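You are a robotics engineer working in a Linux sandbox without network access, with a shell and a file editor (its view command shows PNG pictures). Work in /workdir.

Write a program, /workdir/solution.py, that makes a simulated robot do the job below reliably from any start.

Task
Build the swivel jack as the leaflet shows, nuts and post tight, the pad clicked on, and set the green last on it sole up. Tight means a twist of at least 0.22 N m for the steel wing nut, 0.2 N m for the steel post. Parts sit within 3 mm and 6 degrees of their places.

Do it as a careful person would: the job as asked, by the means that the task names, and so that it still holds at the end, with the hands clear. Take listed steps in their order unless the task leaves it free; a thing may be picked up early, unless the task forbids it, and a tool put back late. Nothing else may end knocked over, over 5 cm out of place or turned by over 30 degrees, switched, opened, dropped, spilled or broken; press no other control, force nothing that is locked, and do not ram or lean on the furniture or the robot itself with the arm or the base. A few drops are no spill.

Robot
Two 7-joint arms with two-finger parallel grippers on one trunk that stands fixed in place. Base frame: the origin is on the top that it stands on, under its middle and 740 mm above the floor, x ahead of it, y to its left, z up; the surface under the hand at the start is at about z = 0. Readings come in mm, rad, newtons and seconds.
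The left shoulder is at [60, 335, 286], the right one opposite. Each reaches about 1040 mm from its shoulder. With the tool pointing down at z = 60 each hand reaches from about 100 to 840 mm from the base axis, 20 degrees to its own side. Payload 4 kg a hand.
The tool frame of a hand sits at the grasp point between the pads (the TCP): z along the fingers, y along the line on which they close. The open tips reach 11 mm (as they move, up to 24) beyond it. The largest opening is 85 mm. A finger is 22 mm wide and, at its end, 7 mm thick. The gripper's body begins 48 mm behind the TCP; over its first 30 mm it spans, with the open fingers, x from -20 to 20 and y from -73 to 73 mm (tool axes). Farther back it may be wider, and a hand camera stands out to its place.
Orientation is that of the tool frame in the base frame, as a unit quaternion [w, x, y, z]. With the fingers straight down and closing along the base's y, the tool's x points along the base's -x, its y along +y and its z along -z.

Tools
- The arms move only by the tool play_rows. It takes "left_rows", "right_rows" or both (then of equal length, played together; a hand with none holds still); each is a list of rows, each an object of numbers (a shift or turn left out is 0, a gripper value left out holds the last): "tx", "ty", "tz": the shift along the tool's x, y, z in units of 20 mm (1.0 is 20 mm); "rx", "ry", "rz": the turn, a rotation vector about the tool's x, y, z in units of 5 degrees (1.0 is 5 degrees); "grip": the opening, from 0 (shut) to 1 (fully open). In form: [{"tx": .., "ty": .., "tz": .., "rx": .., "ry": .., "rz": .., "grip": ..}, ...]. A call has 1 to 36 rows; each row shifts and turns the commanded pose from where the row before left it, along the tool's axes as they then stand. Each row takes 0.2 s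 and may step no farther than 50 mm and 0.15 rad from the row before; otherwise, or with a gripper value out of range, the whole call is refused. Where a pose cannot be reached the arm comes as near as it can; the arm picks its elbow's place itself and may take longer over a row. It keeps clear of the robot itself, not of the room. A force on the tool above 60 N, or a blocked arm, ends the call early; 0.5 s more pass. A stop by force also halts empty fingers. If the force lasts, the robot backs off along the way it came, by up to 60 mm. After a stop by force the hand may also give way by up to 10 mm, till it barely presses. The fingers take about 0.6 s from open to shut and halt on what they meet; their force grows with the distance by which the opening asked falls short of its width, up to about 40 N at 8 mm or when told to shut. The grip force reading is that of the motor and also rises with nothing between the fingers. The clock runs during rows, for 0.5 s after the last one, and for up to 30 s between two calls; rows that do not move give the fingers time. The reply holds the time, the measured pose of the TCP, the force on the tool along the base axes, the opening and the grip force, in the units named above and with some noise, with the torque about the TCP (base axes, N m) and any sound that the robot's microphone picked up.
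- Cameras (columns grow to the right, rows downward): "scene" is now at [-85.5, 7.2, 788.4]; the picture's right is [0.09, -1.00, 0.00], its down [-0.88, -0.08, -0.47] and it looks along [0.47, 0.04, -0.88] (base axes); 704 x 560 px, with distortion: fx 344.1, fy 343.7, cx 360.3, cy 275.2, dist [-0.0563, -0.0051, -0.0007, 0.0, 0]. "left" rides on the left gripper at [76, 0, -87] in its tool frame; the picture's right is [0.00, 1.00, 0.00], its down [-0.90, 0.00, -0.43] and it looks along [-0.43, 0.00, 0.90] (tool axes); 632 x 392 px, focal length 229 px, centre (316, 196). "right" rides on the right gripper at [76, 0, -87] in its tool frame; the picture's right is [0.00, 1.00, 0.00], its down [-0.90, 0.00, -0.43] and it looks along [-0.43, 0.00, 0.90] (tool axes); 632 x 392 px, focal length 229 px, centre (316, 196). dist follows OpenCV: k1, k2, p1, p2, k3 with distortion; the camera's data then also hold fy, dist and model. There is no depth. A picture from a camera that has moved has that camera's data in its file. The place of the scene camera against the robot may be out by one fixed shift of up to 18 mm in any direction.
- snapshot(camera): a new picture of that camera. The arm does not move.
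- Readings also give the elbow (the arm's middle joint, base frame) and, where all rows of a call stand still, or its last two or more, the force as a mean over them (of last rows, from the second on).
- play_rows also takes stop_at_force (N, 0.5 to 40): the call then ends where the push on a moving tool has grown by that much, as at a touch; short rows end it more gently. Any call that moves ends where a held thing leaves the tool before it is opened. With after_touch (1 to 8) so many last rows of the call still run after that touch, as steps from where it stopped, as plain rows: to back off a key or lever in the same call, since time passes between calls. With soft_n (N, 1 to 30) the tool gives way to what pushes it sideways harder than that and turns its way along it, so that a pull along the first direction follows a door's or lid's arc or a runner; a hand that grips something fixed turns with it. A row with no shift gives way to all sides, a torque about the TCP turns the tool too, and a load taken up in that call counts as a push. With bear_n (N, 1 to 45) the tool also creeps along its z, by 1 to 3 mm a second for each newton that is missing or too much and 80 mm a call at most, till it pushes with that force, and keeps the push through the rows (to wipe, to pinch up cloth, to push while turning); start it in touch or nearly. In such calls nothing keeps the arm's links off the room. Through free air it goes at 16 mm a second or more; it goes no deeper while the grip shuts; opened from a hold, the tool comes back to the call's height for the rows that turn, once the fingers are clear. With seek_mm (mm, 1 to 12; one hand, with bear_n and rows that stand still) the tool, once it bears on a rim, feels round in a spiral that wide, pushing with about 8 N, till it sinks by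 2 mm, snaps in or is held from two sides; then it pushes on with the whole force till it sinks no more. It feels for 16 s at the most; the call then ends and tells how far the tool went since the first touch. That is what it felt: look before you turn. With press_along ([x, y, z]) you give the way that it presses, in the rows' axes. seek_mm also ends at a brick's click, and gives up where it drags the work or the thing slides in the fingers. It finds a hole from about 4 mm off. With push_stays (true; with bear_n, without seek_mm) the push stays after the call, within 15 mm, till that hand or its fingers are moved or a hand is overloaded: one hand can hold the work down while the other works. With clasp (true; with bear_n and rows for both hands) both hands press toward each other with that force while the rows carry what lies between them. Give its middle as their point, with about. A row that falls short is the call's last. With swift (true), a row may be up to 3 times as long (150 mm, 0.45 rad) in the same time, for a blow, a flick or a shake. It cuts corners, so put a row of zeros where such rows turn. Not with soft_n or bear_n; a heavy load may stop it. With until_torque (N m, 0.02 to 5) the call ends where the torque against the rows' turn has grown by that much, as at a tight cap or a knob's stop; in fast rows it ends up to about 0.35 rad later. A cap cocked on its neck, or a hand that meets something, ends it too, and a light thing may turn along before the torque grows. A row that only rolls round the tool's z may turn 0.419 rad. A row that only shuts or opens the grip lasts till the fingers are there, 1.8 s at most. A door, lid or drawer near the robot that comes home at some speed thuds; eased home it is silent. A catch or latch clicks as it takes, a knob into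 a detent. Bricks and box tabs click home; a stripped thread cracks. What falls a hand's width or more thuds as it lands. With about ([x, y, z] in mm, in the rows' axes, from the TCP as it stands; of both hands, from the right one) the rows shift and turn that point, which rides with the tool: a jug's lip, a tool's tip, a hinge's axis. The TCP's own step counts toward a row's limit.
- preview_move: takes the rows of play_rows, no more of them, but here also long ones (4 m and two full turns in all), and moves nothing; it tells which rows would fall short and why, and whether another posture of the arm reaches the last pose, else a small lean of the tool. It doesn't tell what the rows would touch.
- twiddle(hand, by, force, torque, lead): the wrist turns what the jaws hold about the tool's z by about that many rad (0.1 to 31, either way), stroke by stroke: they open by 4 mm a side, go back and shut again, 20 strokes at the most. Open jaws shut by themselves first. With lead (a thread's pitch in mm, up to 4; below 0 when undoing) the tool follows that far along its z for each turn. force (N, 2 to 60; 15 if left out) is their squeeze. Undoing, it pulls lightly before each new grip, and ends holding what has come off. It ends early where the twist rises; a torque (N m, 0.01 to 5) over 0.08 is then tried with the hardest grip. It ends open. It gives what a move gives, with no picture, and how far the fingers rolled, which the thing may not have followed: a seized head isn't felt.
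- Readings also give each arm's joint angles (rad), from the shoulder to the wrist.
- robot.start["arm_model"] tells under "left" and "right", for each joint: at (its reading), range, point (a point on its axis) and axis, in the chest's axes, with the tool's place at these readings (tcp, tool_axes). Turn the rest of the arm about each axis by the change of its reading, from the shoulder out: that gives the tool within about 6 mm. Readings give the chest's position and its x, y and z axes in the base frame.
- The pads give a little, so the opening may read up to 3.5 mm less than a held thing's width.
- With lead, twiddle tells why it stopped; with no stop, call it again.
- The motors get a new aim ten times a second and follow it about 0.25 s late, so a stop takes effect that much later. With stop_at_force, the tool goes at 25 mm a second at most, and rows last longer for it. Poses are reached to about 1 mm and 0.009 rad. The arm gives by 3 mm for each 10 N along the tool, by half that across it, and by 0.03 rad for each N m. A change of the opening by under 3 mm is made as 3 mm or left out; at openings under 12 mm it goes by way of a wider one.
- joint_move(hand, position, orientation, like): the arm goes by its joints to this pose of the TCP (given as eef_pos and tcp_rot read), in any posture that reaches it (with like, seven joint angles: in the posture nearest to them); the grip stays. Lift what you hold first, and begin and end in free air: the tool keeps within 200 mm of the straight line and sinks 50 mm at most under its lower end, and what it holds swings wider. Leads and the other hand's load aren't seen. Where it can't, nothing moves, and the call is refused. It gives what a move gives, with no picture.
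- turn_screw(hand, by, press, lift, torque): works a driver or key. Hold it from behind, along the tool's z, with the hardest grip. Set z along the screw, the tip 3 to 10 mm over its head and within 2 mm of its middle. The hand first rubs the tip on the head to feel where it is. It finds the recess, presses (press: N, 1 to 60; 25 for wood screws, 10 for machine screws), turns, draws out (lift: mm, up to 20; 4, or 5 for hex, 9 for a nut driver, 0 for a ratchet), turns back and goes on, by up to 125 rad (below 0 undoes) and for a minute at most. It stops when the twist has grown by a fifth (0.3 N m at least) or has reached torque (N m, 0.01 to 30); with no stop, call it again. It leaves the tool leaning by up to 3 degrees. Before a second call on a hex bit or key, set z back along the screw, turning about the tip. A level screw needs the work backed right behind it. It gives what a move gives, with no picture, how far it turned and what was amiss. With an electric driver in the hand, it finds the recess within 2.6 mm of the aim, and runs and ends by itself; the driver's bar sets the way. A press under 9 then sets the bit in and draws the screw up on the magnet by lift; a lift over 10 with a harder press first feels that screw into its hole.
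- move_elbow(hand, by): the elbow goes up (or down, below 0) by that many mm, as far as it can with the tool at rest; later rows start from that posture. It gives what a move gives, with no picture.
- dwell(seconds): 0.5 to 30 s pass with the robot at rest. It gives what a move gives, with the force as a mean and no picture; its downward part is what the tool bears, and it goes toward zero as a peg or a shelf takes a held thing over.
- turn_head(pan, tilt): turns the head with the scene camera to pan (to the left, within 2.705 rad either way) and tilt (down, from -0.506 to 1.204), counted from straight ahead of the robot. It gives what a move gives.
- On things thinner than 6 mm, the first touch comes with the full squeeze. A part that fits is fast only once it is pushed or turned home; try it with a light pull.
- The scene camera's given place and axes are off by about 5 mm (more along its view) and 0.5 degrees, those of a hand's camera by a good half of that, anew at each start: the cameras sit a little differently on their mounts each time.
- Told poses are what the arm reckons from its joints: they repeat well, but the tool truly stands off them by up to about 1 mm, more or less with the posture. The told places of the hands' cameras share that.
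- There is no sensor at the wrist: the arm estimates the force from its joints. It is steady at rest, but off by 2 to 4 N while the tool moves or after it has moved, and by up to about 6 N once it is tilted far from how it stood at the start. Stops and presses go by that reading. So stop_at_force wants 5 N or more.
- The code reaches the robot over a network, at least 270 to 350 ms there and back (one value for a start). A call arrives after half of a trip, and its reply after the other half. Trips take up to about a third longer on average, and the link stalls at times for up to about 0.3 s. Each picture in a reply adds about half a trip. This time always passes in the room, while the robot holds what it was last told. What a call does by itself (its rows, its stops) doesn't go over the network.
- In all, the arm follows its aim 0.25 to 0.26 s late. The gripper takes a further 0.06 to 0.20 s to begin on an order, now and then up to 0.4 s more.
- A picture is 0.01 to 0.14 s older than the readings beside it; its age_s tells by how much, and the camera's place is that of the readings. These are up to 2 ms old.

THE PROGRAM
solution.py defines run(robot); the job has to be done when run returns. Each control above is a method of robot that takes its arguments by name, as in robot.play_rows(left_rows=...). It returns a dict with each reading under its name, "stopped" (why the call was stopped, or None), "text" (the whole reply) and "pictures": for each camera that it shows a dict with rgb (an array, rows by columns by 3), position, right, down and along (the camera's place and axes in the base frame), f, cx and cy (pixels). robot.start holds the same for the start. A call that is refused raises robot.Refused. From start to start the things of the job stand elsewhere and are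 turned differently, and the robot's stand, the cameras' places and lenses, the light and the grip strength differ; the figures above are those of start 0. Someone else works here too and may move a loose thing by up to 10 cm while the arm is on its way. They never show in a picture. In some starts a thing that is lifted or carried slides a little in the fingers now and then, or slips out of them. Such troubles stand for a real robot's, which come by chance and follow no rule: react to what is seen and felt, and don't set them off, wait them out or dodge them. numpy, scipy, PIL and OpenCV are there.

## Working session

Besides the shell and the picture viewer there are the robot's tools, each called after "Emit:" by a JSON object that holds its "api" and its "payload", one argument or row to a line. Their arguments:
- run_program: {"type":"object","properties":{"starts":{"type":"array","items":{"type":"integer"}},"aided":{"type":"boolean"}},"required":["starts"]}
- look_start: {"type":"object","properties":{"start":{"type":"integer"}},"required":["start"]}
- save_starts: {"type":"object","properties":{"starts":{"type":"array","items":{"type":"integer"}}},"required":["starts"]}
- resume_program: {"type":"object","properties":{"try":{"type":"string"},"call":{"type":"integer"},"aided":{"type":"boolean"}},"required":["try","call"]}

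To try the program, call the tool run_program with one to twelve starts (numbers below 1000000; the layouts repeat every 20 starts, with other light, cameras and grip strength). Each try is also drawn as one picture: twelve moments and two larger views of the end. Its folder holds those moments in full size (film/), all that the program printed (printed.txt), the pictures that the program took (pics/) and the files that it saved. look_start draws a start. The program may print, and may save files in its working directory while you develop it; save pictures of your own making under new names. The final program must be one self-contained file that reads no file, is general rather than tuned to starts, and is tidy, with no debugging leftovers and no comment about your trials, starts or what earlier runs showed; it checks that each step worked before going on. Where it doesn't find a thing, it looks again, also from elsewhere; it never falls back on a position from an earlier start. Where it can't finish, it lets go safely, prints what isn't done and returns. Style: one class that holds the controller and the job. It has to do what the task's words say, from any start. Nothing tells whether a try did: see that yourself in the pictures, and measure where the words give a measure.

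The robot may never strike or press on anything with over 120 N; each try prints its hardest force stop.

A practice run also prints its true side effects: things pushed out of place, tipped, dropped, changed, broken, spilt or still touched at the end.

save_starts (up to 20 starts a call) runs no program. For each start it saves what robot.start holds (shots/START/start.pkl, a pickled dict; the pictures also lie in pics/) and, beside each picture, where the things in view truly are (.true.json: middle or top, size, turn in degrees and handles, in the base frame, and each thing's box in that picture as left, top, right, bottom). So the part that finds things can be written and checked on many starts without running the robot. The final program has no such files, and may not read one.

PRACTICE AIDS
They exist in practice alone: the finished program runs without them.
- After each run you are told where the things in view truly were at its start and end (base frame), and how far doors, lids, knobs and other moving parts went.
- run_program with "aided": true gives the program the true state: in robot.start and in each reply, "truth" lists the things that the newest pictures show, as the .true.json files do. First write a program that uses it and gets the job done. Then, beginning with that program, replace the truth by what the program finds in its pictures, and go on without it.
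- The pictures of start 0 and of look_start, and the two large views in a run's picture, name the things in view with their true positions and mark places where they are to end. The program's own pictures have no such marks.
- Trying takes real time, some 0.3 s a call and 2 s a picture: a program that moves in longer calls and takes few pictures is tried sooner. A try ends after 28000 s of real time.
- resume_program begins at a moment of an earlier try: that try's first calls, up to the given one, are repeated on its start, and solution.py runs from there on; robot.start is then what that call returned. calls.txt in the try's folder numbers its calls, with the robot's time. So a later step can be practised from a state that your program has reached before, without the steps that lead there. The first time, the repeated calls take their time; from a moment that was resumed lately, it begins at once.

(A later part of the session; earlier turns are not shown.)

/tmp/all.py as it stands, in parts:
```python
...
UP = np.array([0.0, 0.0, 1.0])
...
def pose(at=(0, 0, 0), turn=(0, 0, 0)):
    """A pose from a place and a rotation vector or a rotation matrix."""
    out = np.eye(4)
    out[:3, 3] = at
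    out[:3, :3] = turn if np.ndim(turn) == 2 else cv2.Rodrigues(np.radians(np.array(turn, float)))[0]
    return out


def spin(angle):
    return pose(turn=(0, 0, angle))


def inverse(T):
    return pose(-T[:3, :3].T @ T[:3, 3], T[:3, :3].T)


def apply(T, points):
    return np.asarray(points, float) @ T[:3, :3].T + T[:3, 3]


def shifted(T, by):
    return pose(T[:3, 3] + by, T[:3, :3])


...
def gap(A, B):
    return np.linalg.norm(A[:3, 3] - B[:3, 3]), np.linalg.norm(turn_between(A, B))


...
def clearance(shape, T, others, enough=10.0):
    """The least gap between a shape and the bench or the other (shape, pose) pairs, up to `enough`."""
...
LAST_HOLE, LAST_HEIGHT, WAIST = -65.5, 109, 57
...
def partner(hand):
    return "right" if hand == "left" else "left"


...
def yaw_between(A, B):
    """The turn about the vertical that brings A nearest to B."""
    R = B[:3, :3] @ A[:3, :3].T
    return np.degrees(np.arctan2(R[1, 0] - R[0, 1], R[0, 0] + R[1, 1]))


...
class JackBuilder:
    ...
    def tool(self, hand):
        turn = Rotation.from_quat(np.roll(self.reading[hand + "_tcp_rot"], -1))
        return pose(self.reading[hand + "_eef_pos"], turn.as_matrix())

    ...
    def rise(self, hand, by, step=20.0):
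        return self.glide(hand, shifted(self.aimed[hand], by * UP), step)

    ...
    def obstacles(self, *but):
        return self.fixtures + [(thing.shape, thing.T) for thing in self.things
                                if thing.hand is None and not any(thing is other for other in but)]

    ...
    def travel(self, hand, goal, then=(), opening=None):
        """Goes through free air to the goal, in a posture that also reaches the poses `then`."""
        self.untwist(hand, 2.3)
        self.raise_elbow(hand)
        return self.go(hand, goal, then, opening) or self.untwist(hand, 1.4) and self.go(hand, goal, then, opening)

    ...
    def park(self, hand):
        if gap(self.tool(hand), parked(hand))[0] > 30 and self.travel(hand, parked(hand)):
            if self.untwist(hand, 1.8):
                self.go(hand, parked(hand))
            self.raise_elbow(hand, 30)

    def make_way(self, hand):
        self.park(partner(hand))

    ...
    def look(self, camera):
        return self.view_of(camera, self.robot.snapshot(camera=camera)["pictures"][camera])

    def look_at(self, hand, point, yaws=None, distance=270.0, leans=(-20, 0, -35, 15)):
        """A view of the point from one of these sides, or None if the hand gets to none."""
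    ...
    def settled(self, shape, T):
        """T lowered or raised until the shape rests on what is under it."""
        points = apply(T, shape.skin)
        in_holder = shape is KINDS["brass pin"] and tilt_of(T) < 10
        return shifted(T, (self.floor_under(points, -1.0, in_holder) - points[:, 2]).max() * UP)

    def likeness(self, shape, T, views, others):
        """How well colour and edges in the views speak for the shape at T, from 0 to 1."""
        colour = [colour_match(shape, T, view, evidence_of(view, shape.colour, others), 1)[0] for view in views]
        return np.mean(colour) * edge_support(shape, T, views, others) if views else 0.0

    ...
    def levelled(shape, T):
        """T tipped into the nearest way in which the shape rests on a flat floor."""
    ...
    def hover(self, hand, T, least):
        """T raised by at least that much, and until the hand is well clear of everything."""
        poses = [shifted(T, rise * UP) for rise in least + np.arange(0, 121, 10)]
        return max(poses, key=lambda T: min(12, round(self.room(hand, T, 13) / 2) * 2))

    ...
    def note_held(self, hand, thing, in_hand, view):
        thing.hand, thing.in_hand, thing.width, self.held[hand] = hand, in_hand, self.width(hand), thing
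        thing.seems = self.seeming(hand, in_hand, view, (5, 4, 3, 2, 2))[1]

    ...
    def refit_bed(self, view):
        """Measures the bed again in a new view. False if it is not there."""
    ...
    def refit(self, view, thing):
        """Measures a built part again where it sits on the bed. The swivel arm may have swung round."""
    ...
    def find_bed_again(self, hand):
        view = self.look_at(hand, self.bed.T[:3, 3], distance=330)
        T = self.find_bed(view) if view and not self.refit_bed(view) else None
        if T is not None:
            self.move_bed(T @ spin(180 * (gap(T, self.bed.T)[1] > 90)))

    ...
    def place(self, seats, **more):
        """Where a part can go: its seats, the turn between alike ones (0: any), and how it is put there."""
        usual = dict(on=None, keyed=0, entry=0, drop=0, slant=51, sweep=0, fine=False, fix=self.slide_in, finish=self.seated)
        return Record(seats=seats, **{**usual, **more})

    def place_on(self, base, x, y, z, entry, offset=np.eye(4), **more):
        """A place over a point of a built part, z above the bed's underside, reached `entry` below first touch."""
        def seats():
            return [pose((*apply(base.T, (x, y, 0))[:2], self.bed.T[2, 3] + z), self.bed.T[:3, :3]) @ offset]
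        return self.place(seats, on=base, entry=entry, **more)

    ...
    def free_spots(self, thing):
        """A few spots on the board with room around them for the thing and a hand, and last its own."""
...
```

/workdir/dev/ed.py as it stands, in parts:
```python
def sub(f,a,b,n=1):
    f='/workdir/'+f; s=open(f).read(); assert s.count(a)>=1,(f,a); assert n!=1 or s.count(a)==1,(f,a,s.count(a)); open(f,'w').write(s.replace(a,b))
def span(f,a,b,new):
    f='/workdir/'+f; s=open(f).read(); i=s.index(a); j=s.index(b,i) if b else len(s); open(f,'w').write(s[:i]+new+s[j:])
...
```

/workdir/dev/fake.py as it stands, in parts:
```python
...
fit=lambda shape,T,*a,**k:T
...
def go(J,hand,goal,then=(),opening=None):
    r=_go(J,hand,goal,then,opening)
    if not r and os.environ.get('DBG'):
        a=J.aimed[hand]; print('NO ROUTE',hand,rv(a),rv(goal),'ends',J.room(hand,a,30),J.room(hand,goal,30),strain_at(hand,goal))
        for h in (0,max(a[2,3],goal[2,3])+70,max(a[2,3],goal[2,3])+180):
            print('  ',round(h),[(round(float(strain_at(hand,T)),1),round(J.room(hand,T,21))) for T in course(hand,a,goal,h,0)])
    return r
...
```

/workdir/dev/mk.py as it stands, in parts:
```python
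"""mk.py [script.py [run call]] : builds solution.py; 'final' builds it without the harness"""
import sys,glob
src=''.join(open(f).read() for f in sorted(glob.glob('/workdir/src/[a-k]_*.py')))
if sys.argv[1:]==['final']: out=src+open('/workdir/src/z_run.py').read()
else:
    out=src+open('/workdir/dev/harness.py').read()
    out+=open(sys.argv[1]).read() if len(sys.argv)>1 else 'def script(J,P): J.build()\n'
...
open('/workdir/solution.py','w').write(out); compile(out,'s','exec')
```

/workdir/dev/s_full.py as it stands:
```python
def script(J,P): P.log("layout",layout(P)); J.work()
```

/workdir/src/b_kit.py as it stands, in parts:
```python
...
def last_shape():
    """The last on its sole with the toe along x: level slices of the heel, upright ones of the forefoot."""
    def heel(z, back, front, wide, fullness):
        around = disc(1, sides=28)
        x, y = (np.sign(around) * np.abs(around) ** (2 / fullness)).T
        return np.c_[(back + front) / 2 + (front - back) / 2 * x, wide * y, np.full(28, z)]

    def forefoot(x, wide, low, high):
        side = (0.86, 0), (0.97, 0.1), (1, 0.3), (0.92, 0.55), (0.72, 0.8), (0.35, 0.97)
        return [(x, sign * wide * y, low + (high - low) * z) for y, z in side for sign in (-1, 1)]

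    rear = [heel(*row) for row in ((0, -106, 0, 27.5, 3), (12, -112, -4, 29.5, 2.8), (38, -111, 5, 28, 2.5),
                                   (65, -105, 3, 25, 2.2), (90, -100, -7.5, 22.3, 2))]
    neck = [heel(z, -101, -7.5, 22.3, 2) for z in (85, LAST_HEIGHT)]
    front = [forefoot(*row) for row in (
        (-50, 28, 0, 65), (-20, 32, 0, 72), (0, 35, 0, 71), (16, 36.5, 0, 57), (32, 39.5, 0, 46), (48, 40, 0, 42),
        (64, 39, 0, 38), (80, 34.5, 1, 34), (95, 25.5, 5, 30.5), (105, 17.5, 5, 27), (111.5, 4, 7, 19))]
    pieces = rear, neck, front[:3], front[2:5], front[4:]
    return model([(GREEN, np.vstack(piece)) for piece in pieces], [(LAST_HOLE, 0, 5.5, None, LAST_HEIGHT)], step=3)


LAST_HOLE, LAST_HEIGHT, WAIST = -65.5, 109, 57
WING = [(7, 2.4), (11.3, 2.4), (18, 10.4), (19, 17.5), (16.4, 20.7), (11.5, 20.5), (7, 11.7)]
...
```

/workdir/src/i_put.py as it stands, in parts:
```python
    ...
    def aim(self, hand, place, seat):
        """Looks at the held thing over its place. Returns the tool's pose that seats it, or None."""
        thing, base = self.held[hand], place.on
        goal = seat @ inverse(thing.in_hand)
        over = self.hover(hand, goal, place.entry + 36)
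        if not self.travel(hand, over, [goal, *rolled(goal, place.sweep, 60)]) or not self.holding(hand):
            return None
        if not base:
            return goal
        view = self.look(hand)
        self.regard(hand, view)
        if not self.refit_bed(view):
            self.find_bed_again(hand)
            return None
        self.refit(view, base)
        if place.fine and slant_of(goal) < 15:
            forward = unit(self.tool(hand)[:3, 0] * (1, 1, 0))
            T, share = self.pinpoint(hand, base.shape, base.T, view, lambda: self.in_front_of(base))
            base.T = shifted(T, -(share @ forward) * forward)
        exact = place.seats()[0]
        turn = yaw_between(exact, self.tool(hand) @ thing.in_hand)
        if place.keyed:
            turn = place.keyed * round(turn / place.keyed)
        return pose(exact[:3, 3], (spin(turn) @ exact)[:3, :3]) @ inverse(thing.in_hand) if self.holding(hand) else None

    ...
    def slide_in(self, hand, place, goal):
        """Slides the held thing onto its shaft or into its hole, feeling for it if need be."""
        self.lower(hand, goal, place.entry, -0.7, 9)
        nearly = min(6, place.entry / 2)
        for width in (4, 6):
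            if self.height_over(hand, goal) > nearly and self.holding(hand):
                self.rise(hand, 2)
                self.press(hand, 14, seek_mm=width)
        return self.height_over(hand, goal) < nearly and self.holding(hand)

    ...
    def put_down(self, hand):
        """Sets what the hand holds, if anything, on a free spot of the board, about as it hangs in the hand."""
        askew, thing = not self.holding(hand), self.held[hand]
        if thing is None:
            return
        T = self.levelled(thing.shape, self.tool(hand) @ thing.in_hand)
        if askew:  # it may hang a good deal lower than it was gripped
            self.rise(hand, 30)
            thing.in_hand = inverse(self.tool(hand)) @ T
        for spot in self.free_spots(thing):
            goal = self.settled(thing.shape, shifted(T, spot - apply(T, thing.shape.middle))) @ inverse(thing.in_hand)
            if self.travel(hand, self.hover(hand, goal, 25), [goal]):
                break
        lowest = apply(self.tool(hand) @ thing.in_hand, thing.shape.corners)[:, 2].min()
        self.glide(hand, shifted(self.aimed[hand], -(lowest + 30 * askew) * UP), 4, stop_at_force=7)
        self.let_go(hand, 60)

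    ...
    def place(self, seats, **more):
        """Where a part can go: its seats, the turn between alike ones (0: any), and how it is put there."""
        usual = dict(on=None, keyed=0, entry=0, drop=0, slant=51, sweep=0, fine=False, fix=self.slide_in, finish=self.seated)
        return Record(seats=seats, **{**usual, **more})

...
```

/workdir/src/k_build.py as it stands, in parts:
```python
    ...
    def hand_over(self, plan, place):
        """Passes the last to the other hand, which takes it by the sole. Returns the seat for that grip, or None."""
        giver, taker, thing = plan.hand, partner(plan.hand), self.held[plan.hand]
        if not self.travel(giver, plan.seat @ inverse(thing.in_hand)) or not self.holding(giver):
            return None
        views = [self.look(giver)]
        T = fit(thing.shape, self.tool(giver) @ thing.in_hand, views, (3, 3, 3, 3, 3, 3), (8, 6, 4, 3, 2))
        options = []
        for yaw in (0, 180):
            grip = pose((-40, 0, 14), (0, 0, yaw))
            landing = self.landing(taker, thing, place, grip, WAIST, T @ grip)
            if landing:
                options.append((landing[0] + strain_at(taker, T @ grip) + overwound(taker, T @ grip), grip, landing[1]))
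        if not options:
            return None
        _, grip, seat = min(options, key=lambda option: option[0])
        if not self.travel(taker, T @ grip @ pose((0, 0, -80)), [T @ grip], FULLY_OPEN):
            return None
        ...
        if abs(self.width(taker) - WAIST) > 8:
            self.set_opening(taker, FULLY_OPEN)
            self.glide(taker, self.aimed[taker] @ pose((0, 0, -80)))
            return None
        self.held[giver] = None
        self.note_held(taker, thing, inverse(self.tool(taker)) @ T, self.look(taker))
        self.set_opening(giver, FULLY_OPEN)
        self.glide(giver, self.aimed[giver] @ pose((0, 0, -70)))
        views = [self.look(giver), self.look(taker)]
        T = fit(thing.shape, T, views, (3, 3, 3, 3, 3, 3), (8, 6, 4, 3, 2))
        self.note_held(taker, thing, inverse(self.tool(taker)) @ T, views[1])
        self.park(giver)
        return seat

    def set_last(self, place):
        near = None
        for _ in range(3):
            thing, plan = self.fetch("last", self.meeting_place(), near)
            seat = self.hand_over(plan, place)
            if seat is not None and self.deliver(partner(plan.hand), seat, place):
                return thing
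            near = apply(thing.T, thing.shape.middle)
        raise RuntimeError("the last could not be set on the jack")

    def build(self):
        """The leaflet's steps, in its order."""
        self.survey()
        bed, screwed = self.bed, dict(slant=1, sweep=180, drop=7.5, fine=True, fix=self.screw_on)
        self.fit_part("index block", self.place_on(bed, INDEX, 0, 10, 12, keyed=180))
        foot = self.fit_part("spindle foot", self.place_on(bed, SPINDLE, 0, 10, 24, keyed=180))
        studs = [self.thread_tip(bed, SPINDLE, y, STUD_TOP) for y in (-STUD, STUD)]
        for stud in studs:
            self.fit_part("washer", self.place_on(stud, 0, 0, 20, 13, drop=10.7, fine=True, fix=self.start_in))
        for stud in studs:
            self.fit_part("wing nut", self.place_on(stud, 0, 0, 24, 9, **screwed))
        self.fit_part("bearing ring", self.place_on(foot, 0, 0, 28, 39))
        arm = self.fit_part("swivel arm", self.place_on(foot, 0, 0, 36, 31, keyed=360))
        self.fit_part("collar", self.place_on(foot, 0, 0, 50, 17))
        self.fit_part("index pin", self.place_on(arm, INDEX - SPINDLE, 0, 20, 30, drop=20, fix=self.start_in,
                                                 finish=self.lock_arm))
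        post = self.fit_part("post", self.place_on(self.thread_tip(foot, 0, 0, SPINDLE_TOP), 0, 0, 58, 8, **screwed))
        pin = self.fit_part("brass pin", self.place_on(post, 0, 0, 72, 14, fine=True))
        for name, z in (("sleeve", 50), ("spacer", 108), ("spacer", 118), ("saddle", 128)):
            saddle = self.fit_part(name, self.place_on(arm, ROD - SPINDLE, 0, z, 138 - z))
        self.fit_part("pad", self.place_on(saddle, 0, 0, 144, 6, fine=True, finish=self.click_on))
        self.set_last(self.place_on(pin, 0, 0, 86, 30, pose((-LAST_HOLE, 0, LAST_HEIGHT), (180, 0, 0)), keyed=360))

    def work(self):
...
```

View /workdir/view/a.png

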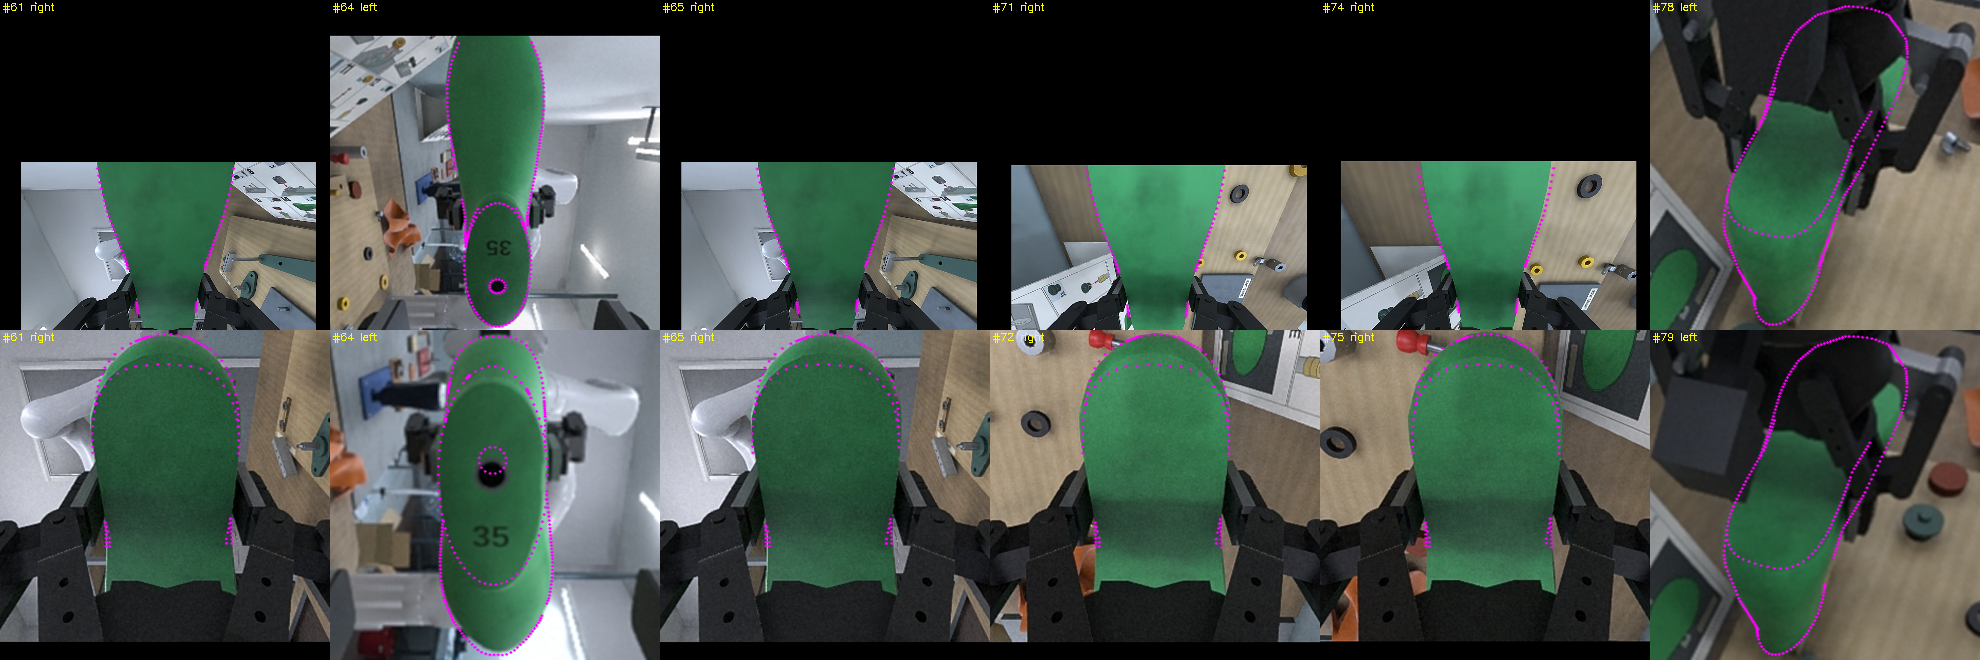

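```bash
cd /workdir && cp -r src src_016 && cat > /tmp/e1.py <<'E'
exec(open('/workdir/dev/ed.py').read())
sub(K,"LAST_HOLE, LAST_HEIGHT, WAIST = -65.5, 109, 57","LAST_HOLE, LAST_HEIGHT, WAIST = -65.5, 109, 66")
sub(K,"(-50, 28, 0, 65), (-20, 32, 0, 72), (0, 35, 0, 71), (16, 36.5, 0, 57)","(-50, 30, 0, 65), (-20, 33, 0, 72), (0, 35.5, 0, 71), (16, 37, 0, 57)")
sub(B,"grip = pose((-40, 0, 14), (0, 0, yaw))","grip = pose((-28, 0, 14), (0, 0, yaw))")
span(B,"        views = [self.look(giver), self.look(taker)]\n","        self.park(giver)\n",
'''        T = fit(thing.shape, T, [self.look(giver)], (3, 3, 0.7, 1.5, 1.5, 1.5), (8, 6, 4, 3, 2), axes=T[:3, :3])
        self.note_held(taker, thing, inverse(self.tool(taker)) @ T, self.look(taker))
''')
sub(B,'''    def set_last(self, place):
''','''    def rests_on_jack(self, last, hand, T):
        """Looks whether the last has stayed as it was set. It is not touched again once it has been let go."""
        view = self.look_at(hand, apply(T, last.shape.middle), distance=300) or self.look(hand)
        last.T = fit(last.shape, T, [view], (3, 3, 1.5, 1.5, 1.5, 3), (8, 6, 4, 3, 2))
        if max(gap(last.T, T)) > 6 or self.likeness(last.shape, last.T, [view], ()) < last.shape.least:
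            raise RuntimeError("the last was not seen to sit on the jack")
        last.built, last.on_bed = True, inverse(self.bed.T) @ last.T
        return True

    def set_last(self, place):
''')
sub(B,'''        self.set_last(self.place_on(pin, 0, 0, 86, 30, pose((-LAST_HOLE, 0, LAST_HEIGHT), (180, 0, 0)), keyed=360))
''','''        sole_up = pose((-LAST_HOLE, 0, LAST_HEIGHT), (180, 0, 0))
        self.set_last(self.place_on(pin, 0, 0, 86, 28, sole_up, keyed=360, nearly=11, finish=self.rests_on_jack))
''')
sub(I,'''        if not self.refit_bed(view):
            self.find_bed_again(hand)
            return None
        self.refit(view, base)
''','''        if thing.name == "last":  # it hides the jack from this hand's camera
            view = self.look_at(partner(hand), base.T[:3, 3], [110, 140, 80], 280, (-50, -35))
            self.make_way(hand)
        if view and not self.refit_bed(view):
            self.find_bed_again(partner(hand) if thing.name == "last" else hand)
            return None
        if view:
            self.refit(view, base)
''')
sub(I,"nearly = min(6, place.entry / 2)","nearly = min(place.nearly, place.entry / 2)")
sub(I,'''usual = dict(on=None, keyed=0, entry=0, drop=0, slant=51, sweep=0, fine=False, fix=self.slide_in, finish=self.seated)''',
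'''usual = dict(on=None, keyed=0, entry=0, drop=0, nearly=6, slant=51, sweep=0, fine=False, fix=self.slide_in,
                     finish=self.seated)''')
span(I,"        T = self.levelled(thing.shape, self.tool(hand) @ thing.in_hand)\n        if askew","        lowest = apply(self.tool(hand) @ thing.in_hand",
'''        shape, T = thing.shape, self.tool(hand) @ thing.in_hand
        if gap(self.levelled(shape, T), T)[1] < 100:
            T = self.levelled(shape, T)
        if askew:  # it may hang a good deal lower than it was gripped
            self.rise(hand, 30)
            thing.in_hand = inverse(self.tool(hand)) @ T
        for spot, turn in product(self.free_spots(thing), (0, yaw_between(T, thing.T))):
            seat = self.settled(shape, pose(spot) @ spin(turn) @ pose(turn=T[:3, :3]) @ pose(-shape.middle))
            goal = seat @ inverse(thing.in_hand)
            if clearance(shape, shifted(seat, 3 * UP), self.obstacles(), 1) > 0 and self.travel(
                    hand, self.hover(hand, goal, 25), [goal]):
                break
''')
E
cat dev/ed.py; python3 /tmp/e1.py && python3 dev/mk.py dev/s_full.py && timeout 550 python3 dev/fake.py /workdir/states/state_N.pkl 0 1 2>&1 | tail; cat dev/fake.py | head -80
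```

```text
def sub(f,a,b,n=1):
    f='/workdir/'+f; s=open(f).read(); assert s.count(a)>=1,(f,a); assert n!=1 or s.count(a)==1,(f,a,s.count(a)); open(f,'w').write(s.replace(a,b))
def span(f,a,b,new):
    f='/workdir/'+f; s=open(f).read(); i=s.index(a); j=s.index(b,i) if b else len(s); open(f,'w').write(s[:i]+new+s[j:])
A,K,C,D,E,G,H,I,B=('src/'+n+'.py' for n in 'a_geo b_kit c_vis d_find e_arm g_class h_job i_put k_build'.split())
    put_down left -> None 
    put_down left -> None 
end 486 cpu 47.159214608
layout 0
missing []
Stopped because the last could not be set on the jack. Not fitted: last.
layout 1
missing ['brass pin']
adding brass pin
Stopped because the last could not be set on the jack. Not fitted: last.
import sys,os,pickle,glob
os.makedirs('/tmp/fk',exist_ok=True); os.chdir('/tmp/fk')
exec(compile(open('/workdir/solution.py').read(),'/workdir/solution.py','exec'))
class Fake:
    class Refused(Exception): pass
    def __init__(s,n):
        s.start=pickle.load(open(f'/workdir/shots/{n}/start.pkl','rb')); s.r={k:v for k,v in s.start.items() if k!='pictures'}; s.r['text']=''; s.r['stopped']=None
        s.T={h:pose(s.r[h+'_eef_pos'],Rotation.from_quat(np.roll(s.r[h+'_tcp_rot'],-1)).as_matrix()) for h in HANDS}
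    def out(s):
        for h in HANDS: s.r[h+'_eef_pos']=s.T[h][:3,3].round(1).tolist(); s.r[h+'_tcp_rot']=np.roll(Rotation.from_matrix(s.T[h][:3,:3]).as_quat(),1).tolist()
        return dict(s.r)
    def play_rows(s,**k):
        for h in HANDS:
            for r in k.get(h+'_rows',()):
                d=np.array([r.get(a,0) for a in ('tx','ty','tz','rx','ry','rz')]); assert np.linalg.norm(d[:3])<=2.5 and (np.linalg.norm(d[3:])<=1.718 or abs(d[5])<4.8 and np.abs(d[3:5]).max()<1e-3),d
                s.T[h]=s.T[h]@pose(d[:3]*20,d[3:]*5); s.r['time_s']+=.2
                if 'grip' in r: s.r[h+'_gripper_width']=r['grip']*85 or (JJ.held[h].width if JJ.held[h] else s.w)
        s.r['time_s']+=.85; o=s.out(); o['heard']='snap' if k.get('bear_n')==28 else None; o['stopped']='the torque grew' if k.get('until_torque')==.4 else None
        return o
    def preview_move(s,**k): return dict(text='every row is in reach')
    def snapshot(s,camera): return dict(pictures=s.start['pictures'],text='')
    def joint_move(s,hand,position,orientation,like): s.T[hand]=pose(position,Rotation.from_quat(np.roll(orientation,-1)).as_matrix()); return s.out()
    def __getattr__(s,n): return lambda **k: s.out()
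fit=lambda shape,T,*a,**k:T
edge_support=lambda *a,**k:.5
def survey(J):
    global JJ; JJ=J; restore(J,pickle.load(open(STATE.replace('N',str(N)),'rb'))); print('missing',J.missing())
_loose=JackBuilder.loose
def loose(J,name,near=None):
    if not any(t.name==name and not t.built for t in J.things):
        c=[t for t in TRUTH(N) if NAMES.get(t["name"])==name]; sh=KINDS[name]; print("adding",name)
        p=c[0]["centre"] if c else (330,-200,0); J.things.append(Record(name=name,shape=sh,T=J.settled(sh,pose(p,LYING if c and c[0]["tilt"]>80 else (0,0,0))@pose(-sh.middle)),score=.3,hand=None,built=False,views=[]))
    return _loose(J,name,near)
JackBuilder.loose=loose
import json
exec([l for l in open("/workdir/dev/dw.py") if l.startswith("NAMES")][0])
TRUTH=lambda n:[x for f in glob.glob(f"/workdir/shots/{n}/pics/*.true.json") for x in json.load(open(f))["things"]]
JackBuilder.survey=survey; JackBuilder.review=lambda *a:None
_take=JackBuilder.take
def take(J,t,p): J.robot.r.w=p.width; r=_take(J,t,p); J.robot.r.w=57; return r
JackBuilder.take=take
_go=JackBuilder.go
def go(J,hand,goal,then=(),opening=None):
    r=_go(J,hand,goal,then,opening)
    if not r and os.environ.get('DBG'):
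        a=J.aimed[hand]; print('NO ROUTE',hand,rv(a),rv(goal),'ends',J.room(hand,a,30),J.room(hand,goal,30),strain_at(hand,goal))
        for h in (0,max(a[2,3],goal[2,3])+70,max(a[2,3],goal[2,3])+180):
            print('  ',round(h),[(round(float(strain_at(hand,T)),1),round(J.room(hand,T,21))) for T in course(hand,a,goal,h,0)])
    return r
JackBuilder.go=go
STATE=sys.argv[1]
JackBuilder.holds_fast=lambda *a:True; JackBuilder.twist=lambda *a:.4; JackBuilder.raise_elbow=lambda *a:False; JackBuilder.untwist=lambda *a:False; JackBuilder.refit=lambda J,v,t:setattr(t,'T',J.bed.T@t.on_bed) if t is not J.bed else None
for n in map(int,sys.argv[2:]): N=n; print('layout',n); run(Fake(n)); os.system(f'cp log.txt log{n}.txt; grep -E "FAILED|Error|^end|untwist|shun|put_down|nudge|take.*False" log.txt')
```

```bash
cd /workdir && sed -i 's/J.robot.r.w=57/J.robot.r.w=WAIST/; s/^JackBuilder.holds_fast=/JackBuilder.likeness=lambda *a:.5; JackBuilder.holds_fast=/' dev/fake.py && timeout 550 python3 dev/fake.py /workdir/states/state_N.pkl 0 1 6 2>&1 | tail -22; tail -32 /tmp/fk/log0.txt | cut -c1-150
```

```text
end 455 cpu 21.320523228
end 445 cpu 44.513063845
end 471 cpu 75.342093954
layout 0
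missing []
The jack is built and the last sits on it.
layout 1
missing ['brass pin']
adding brass pin
The jack is built and the last sits on it.
layout 6
missing []
adding wing nut
The jack is built and the last sits on it.
#429 t585 c0  right_rows=17 stop_at_force=10 p[433.0, 49.1, 300.0] F[0.0, 0.0, 0.0] M[0.0, 0.0, 0.0] w85.0 g0.1 q[0.7, 0.5, 1.2, 1.6, -0.5, 1.4, -2.6]
#430 t586 c0  right_rows=1 p[433.0, 49.1, 300.0] F[0.0, 0.0, 0.0] M[0.0, 0.0, 0.0] w66 g0.1 q[0.7, 0.5, 1.2, 1.6, -0.5, 1.4, -2.6] 
#431 c0 pic92
    held last w66 in_hand [-27.7  -0.   40.4] seems [-0.  0.  0.] turn -0.0
#432 t587 c0  left_rows=1 p[453.0, 139.3, 300.0] F[0.0, 0.0, 0.0] M[0.0, 0.0, 0.0] w85.0 g0.1 q[0.0, 0.4, -0.7, 1.5, 0.3, 1.3, 2.4] 
#433 t589 c0  left_rows=4 p[453.0, 209.3, 300.0] F[0.0, 0.0, 0.0] M[0.0, 0.0, 0.0] w85.0 g0.1 q[0.0, 0.4, -0.7, 1.5, 0.3, 1.3, 2.4] 
#434 c0 pic93
#435 c0 pic94
    held last w66 in_hand [-27.7  -0.   40.4] seems [-0.  0.  0.] turn -0.0
#437 t595 c0  left_rows=26 p[334.3, 639.7, 290.0] F[0.0, 0.0, 0.0] M[0.0, 0.0, 0.0] w85.0 g0.1 q[0.0, 0.4, -0.7, 1.5, 0.3, 1.3, 2.4] 
    hand_over <plan left c9.7 at[460.  376.8 116.3] lean0 slant0 open63.5> . -> [ 251.6   67.3  209.   127.4 -127.2   -0. ] 
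#439 t603 c0  right_rows=36 p[261.2, 92.9, 261.1] F[0.0, 0.0, 0.0] M[0.0, 0.0, 0.0] w66 g0.1 q[0.7, 0.5, 1.2, 1.6, -0.5, 1.4, -2.6] 
#440 t604 c0  right_rows=1 p[251.6, 95.3, 258.9] F[0.0, 0.0, 0.0] M[0.0, 0.0, 0.0] w66 g0.1 q[0.7, 0.5, 1.2, 1.6, -0.5, 1.4, -2.6] 
#441 c0 pic95
    regard last still [ 0. -0. -0.] turn 0.0 sup 0.50
#443 t612 c0  left_rows=34 p[277.0, 277.2, 198.5] F[0.0, 0.0, 0.0] M[0.0, 0.0, 0.0] w85.0 g0.1 q[0.0, 0.4, -0.7, 1.5, 0.3, 1.3, 2.4] 
#444 c0 pic96
#446 t619 c0  left_rows=34 p[334.4, 639.7, 290.0] F[0.0, 0.0, 0.0] M[0.0, 0.0, 0.0] w85.0 g0.1 q[0.0, 0.4, -0.7, 1.5, 0.3, 1.3, 2.4] 
    refit_bed [0. 0. 0.] yaw0.00 sup0.50 True
    refit brass pin [0. 0. 0.] sup0.50
#447 t621 c0  right_rows=3 p[251.6, 95.2, 225.9] F[0.0, 0.0, 0.0] M[0.0, 0.0, 0.0] w66 g0.1 q[0.7, 0.5, 1.2, 1.6, -0.5, 1.4, -2.6] 
#448 t624 c0  right_rows=11 stop_at_force=9 p[251.6, 95.3, 194.2] F[0.0, 0.0, 0.0] M[0.0, 0.0, 0.0] w66 g0.1 q[0.7, 0.5, 1.2, 1.6, -0.5, 1.4, -2.6] 
    lower h=-0.7 of 28 off(tool) [ 0. -0.]
    slide_in right . [ 251.6   95.3  194.9 -127.2 -127.4   -0. ] -> True 
#449 t625 c0  right_rows=1 p[251.6, 95.3, 194.2] F[0.0, 0.0, 0.0] M[0.0, 0.0, 0.0] w75.0 g0.1 q[0.7, 0.5, 1.2, 1.6, -0.5, 1.4, -2.6] 
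#450 t626 c0  right_rows=4 p[251.6, 95.3, 267.2] F[0.0, 0.0, 0.0] M[0.0, 0.0, 0.0] w75.0 g0.1 q[0.7, 0.5, 1.2, 1.6, -0.5, 1.4, -2.6] 
#452 t628 c0  right_rows=3 p[251.7, -5.2, 345.1] F[0.0, 0.0, 0.0] M[0.0, 0.0, 0.0] w85.0 g0.1 q[0.7, 0.5, 1.2, 1.6, -0.5, 1.4, -2.6] 
#453 c0 pic97
    set_last . -> <last [ 251.6   67.3  209.   127.4 -127.2   -0. ] s0.09> 
===== set_last . done at call 453 t 627.850000000008
#455 t633 c0  right_rows=20 p[334.4, -639.7, 290.0] F[0.0, 0.0, 0.0] M[0.0, 0.0, 0.0] w85.0 g0.1 q[0.7, 0.5, 1.2, 1.6, -0.5, 1.4, -2.6] 
end 455 cpu 21.320523228
```

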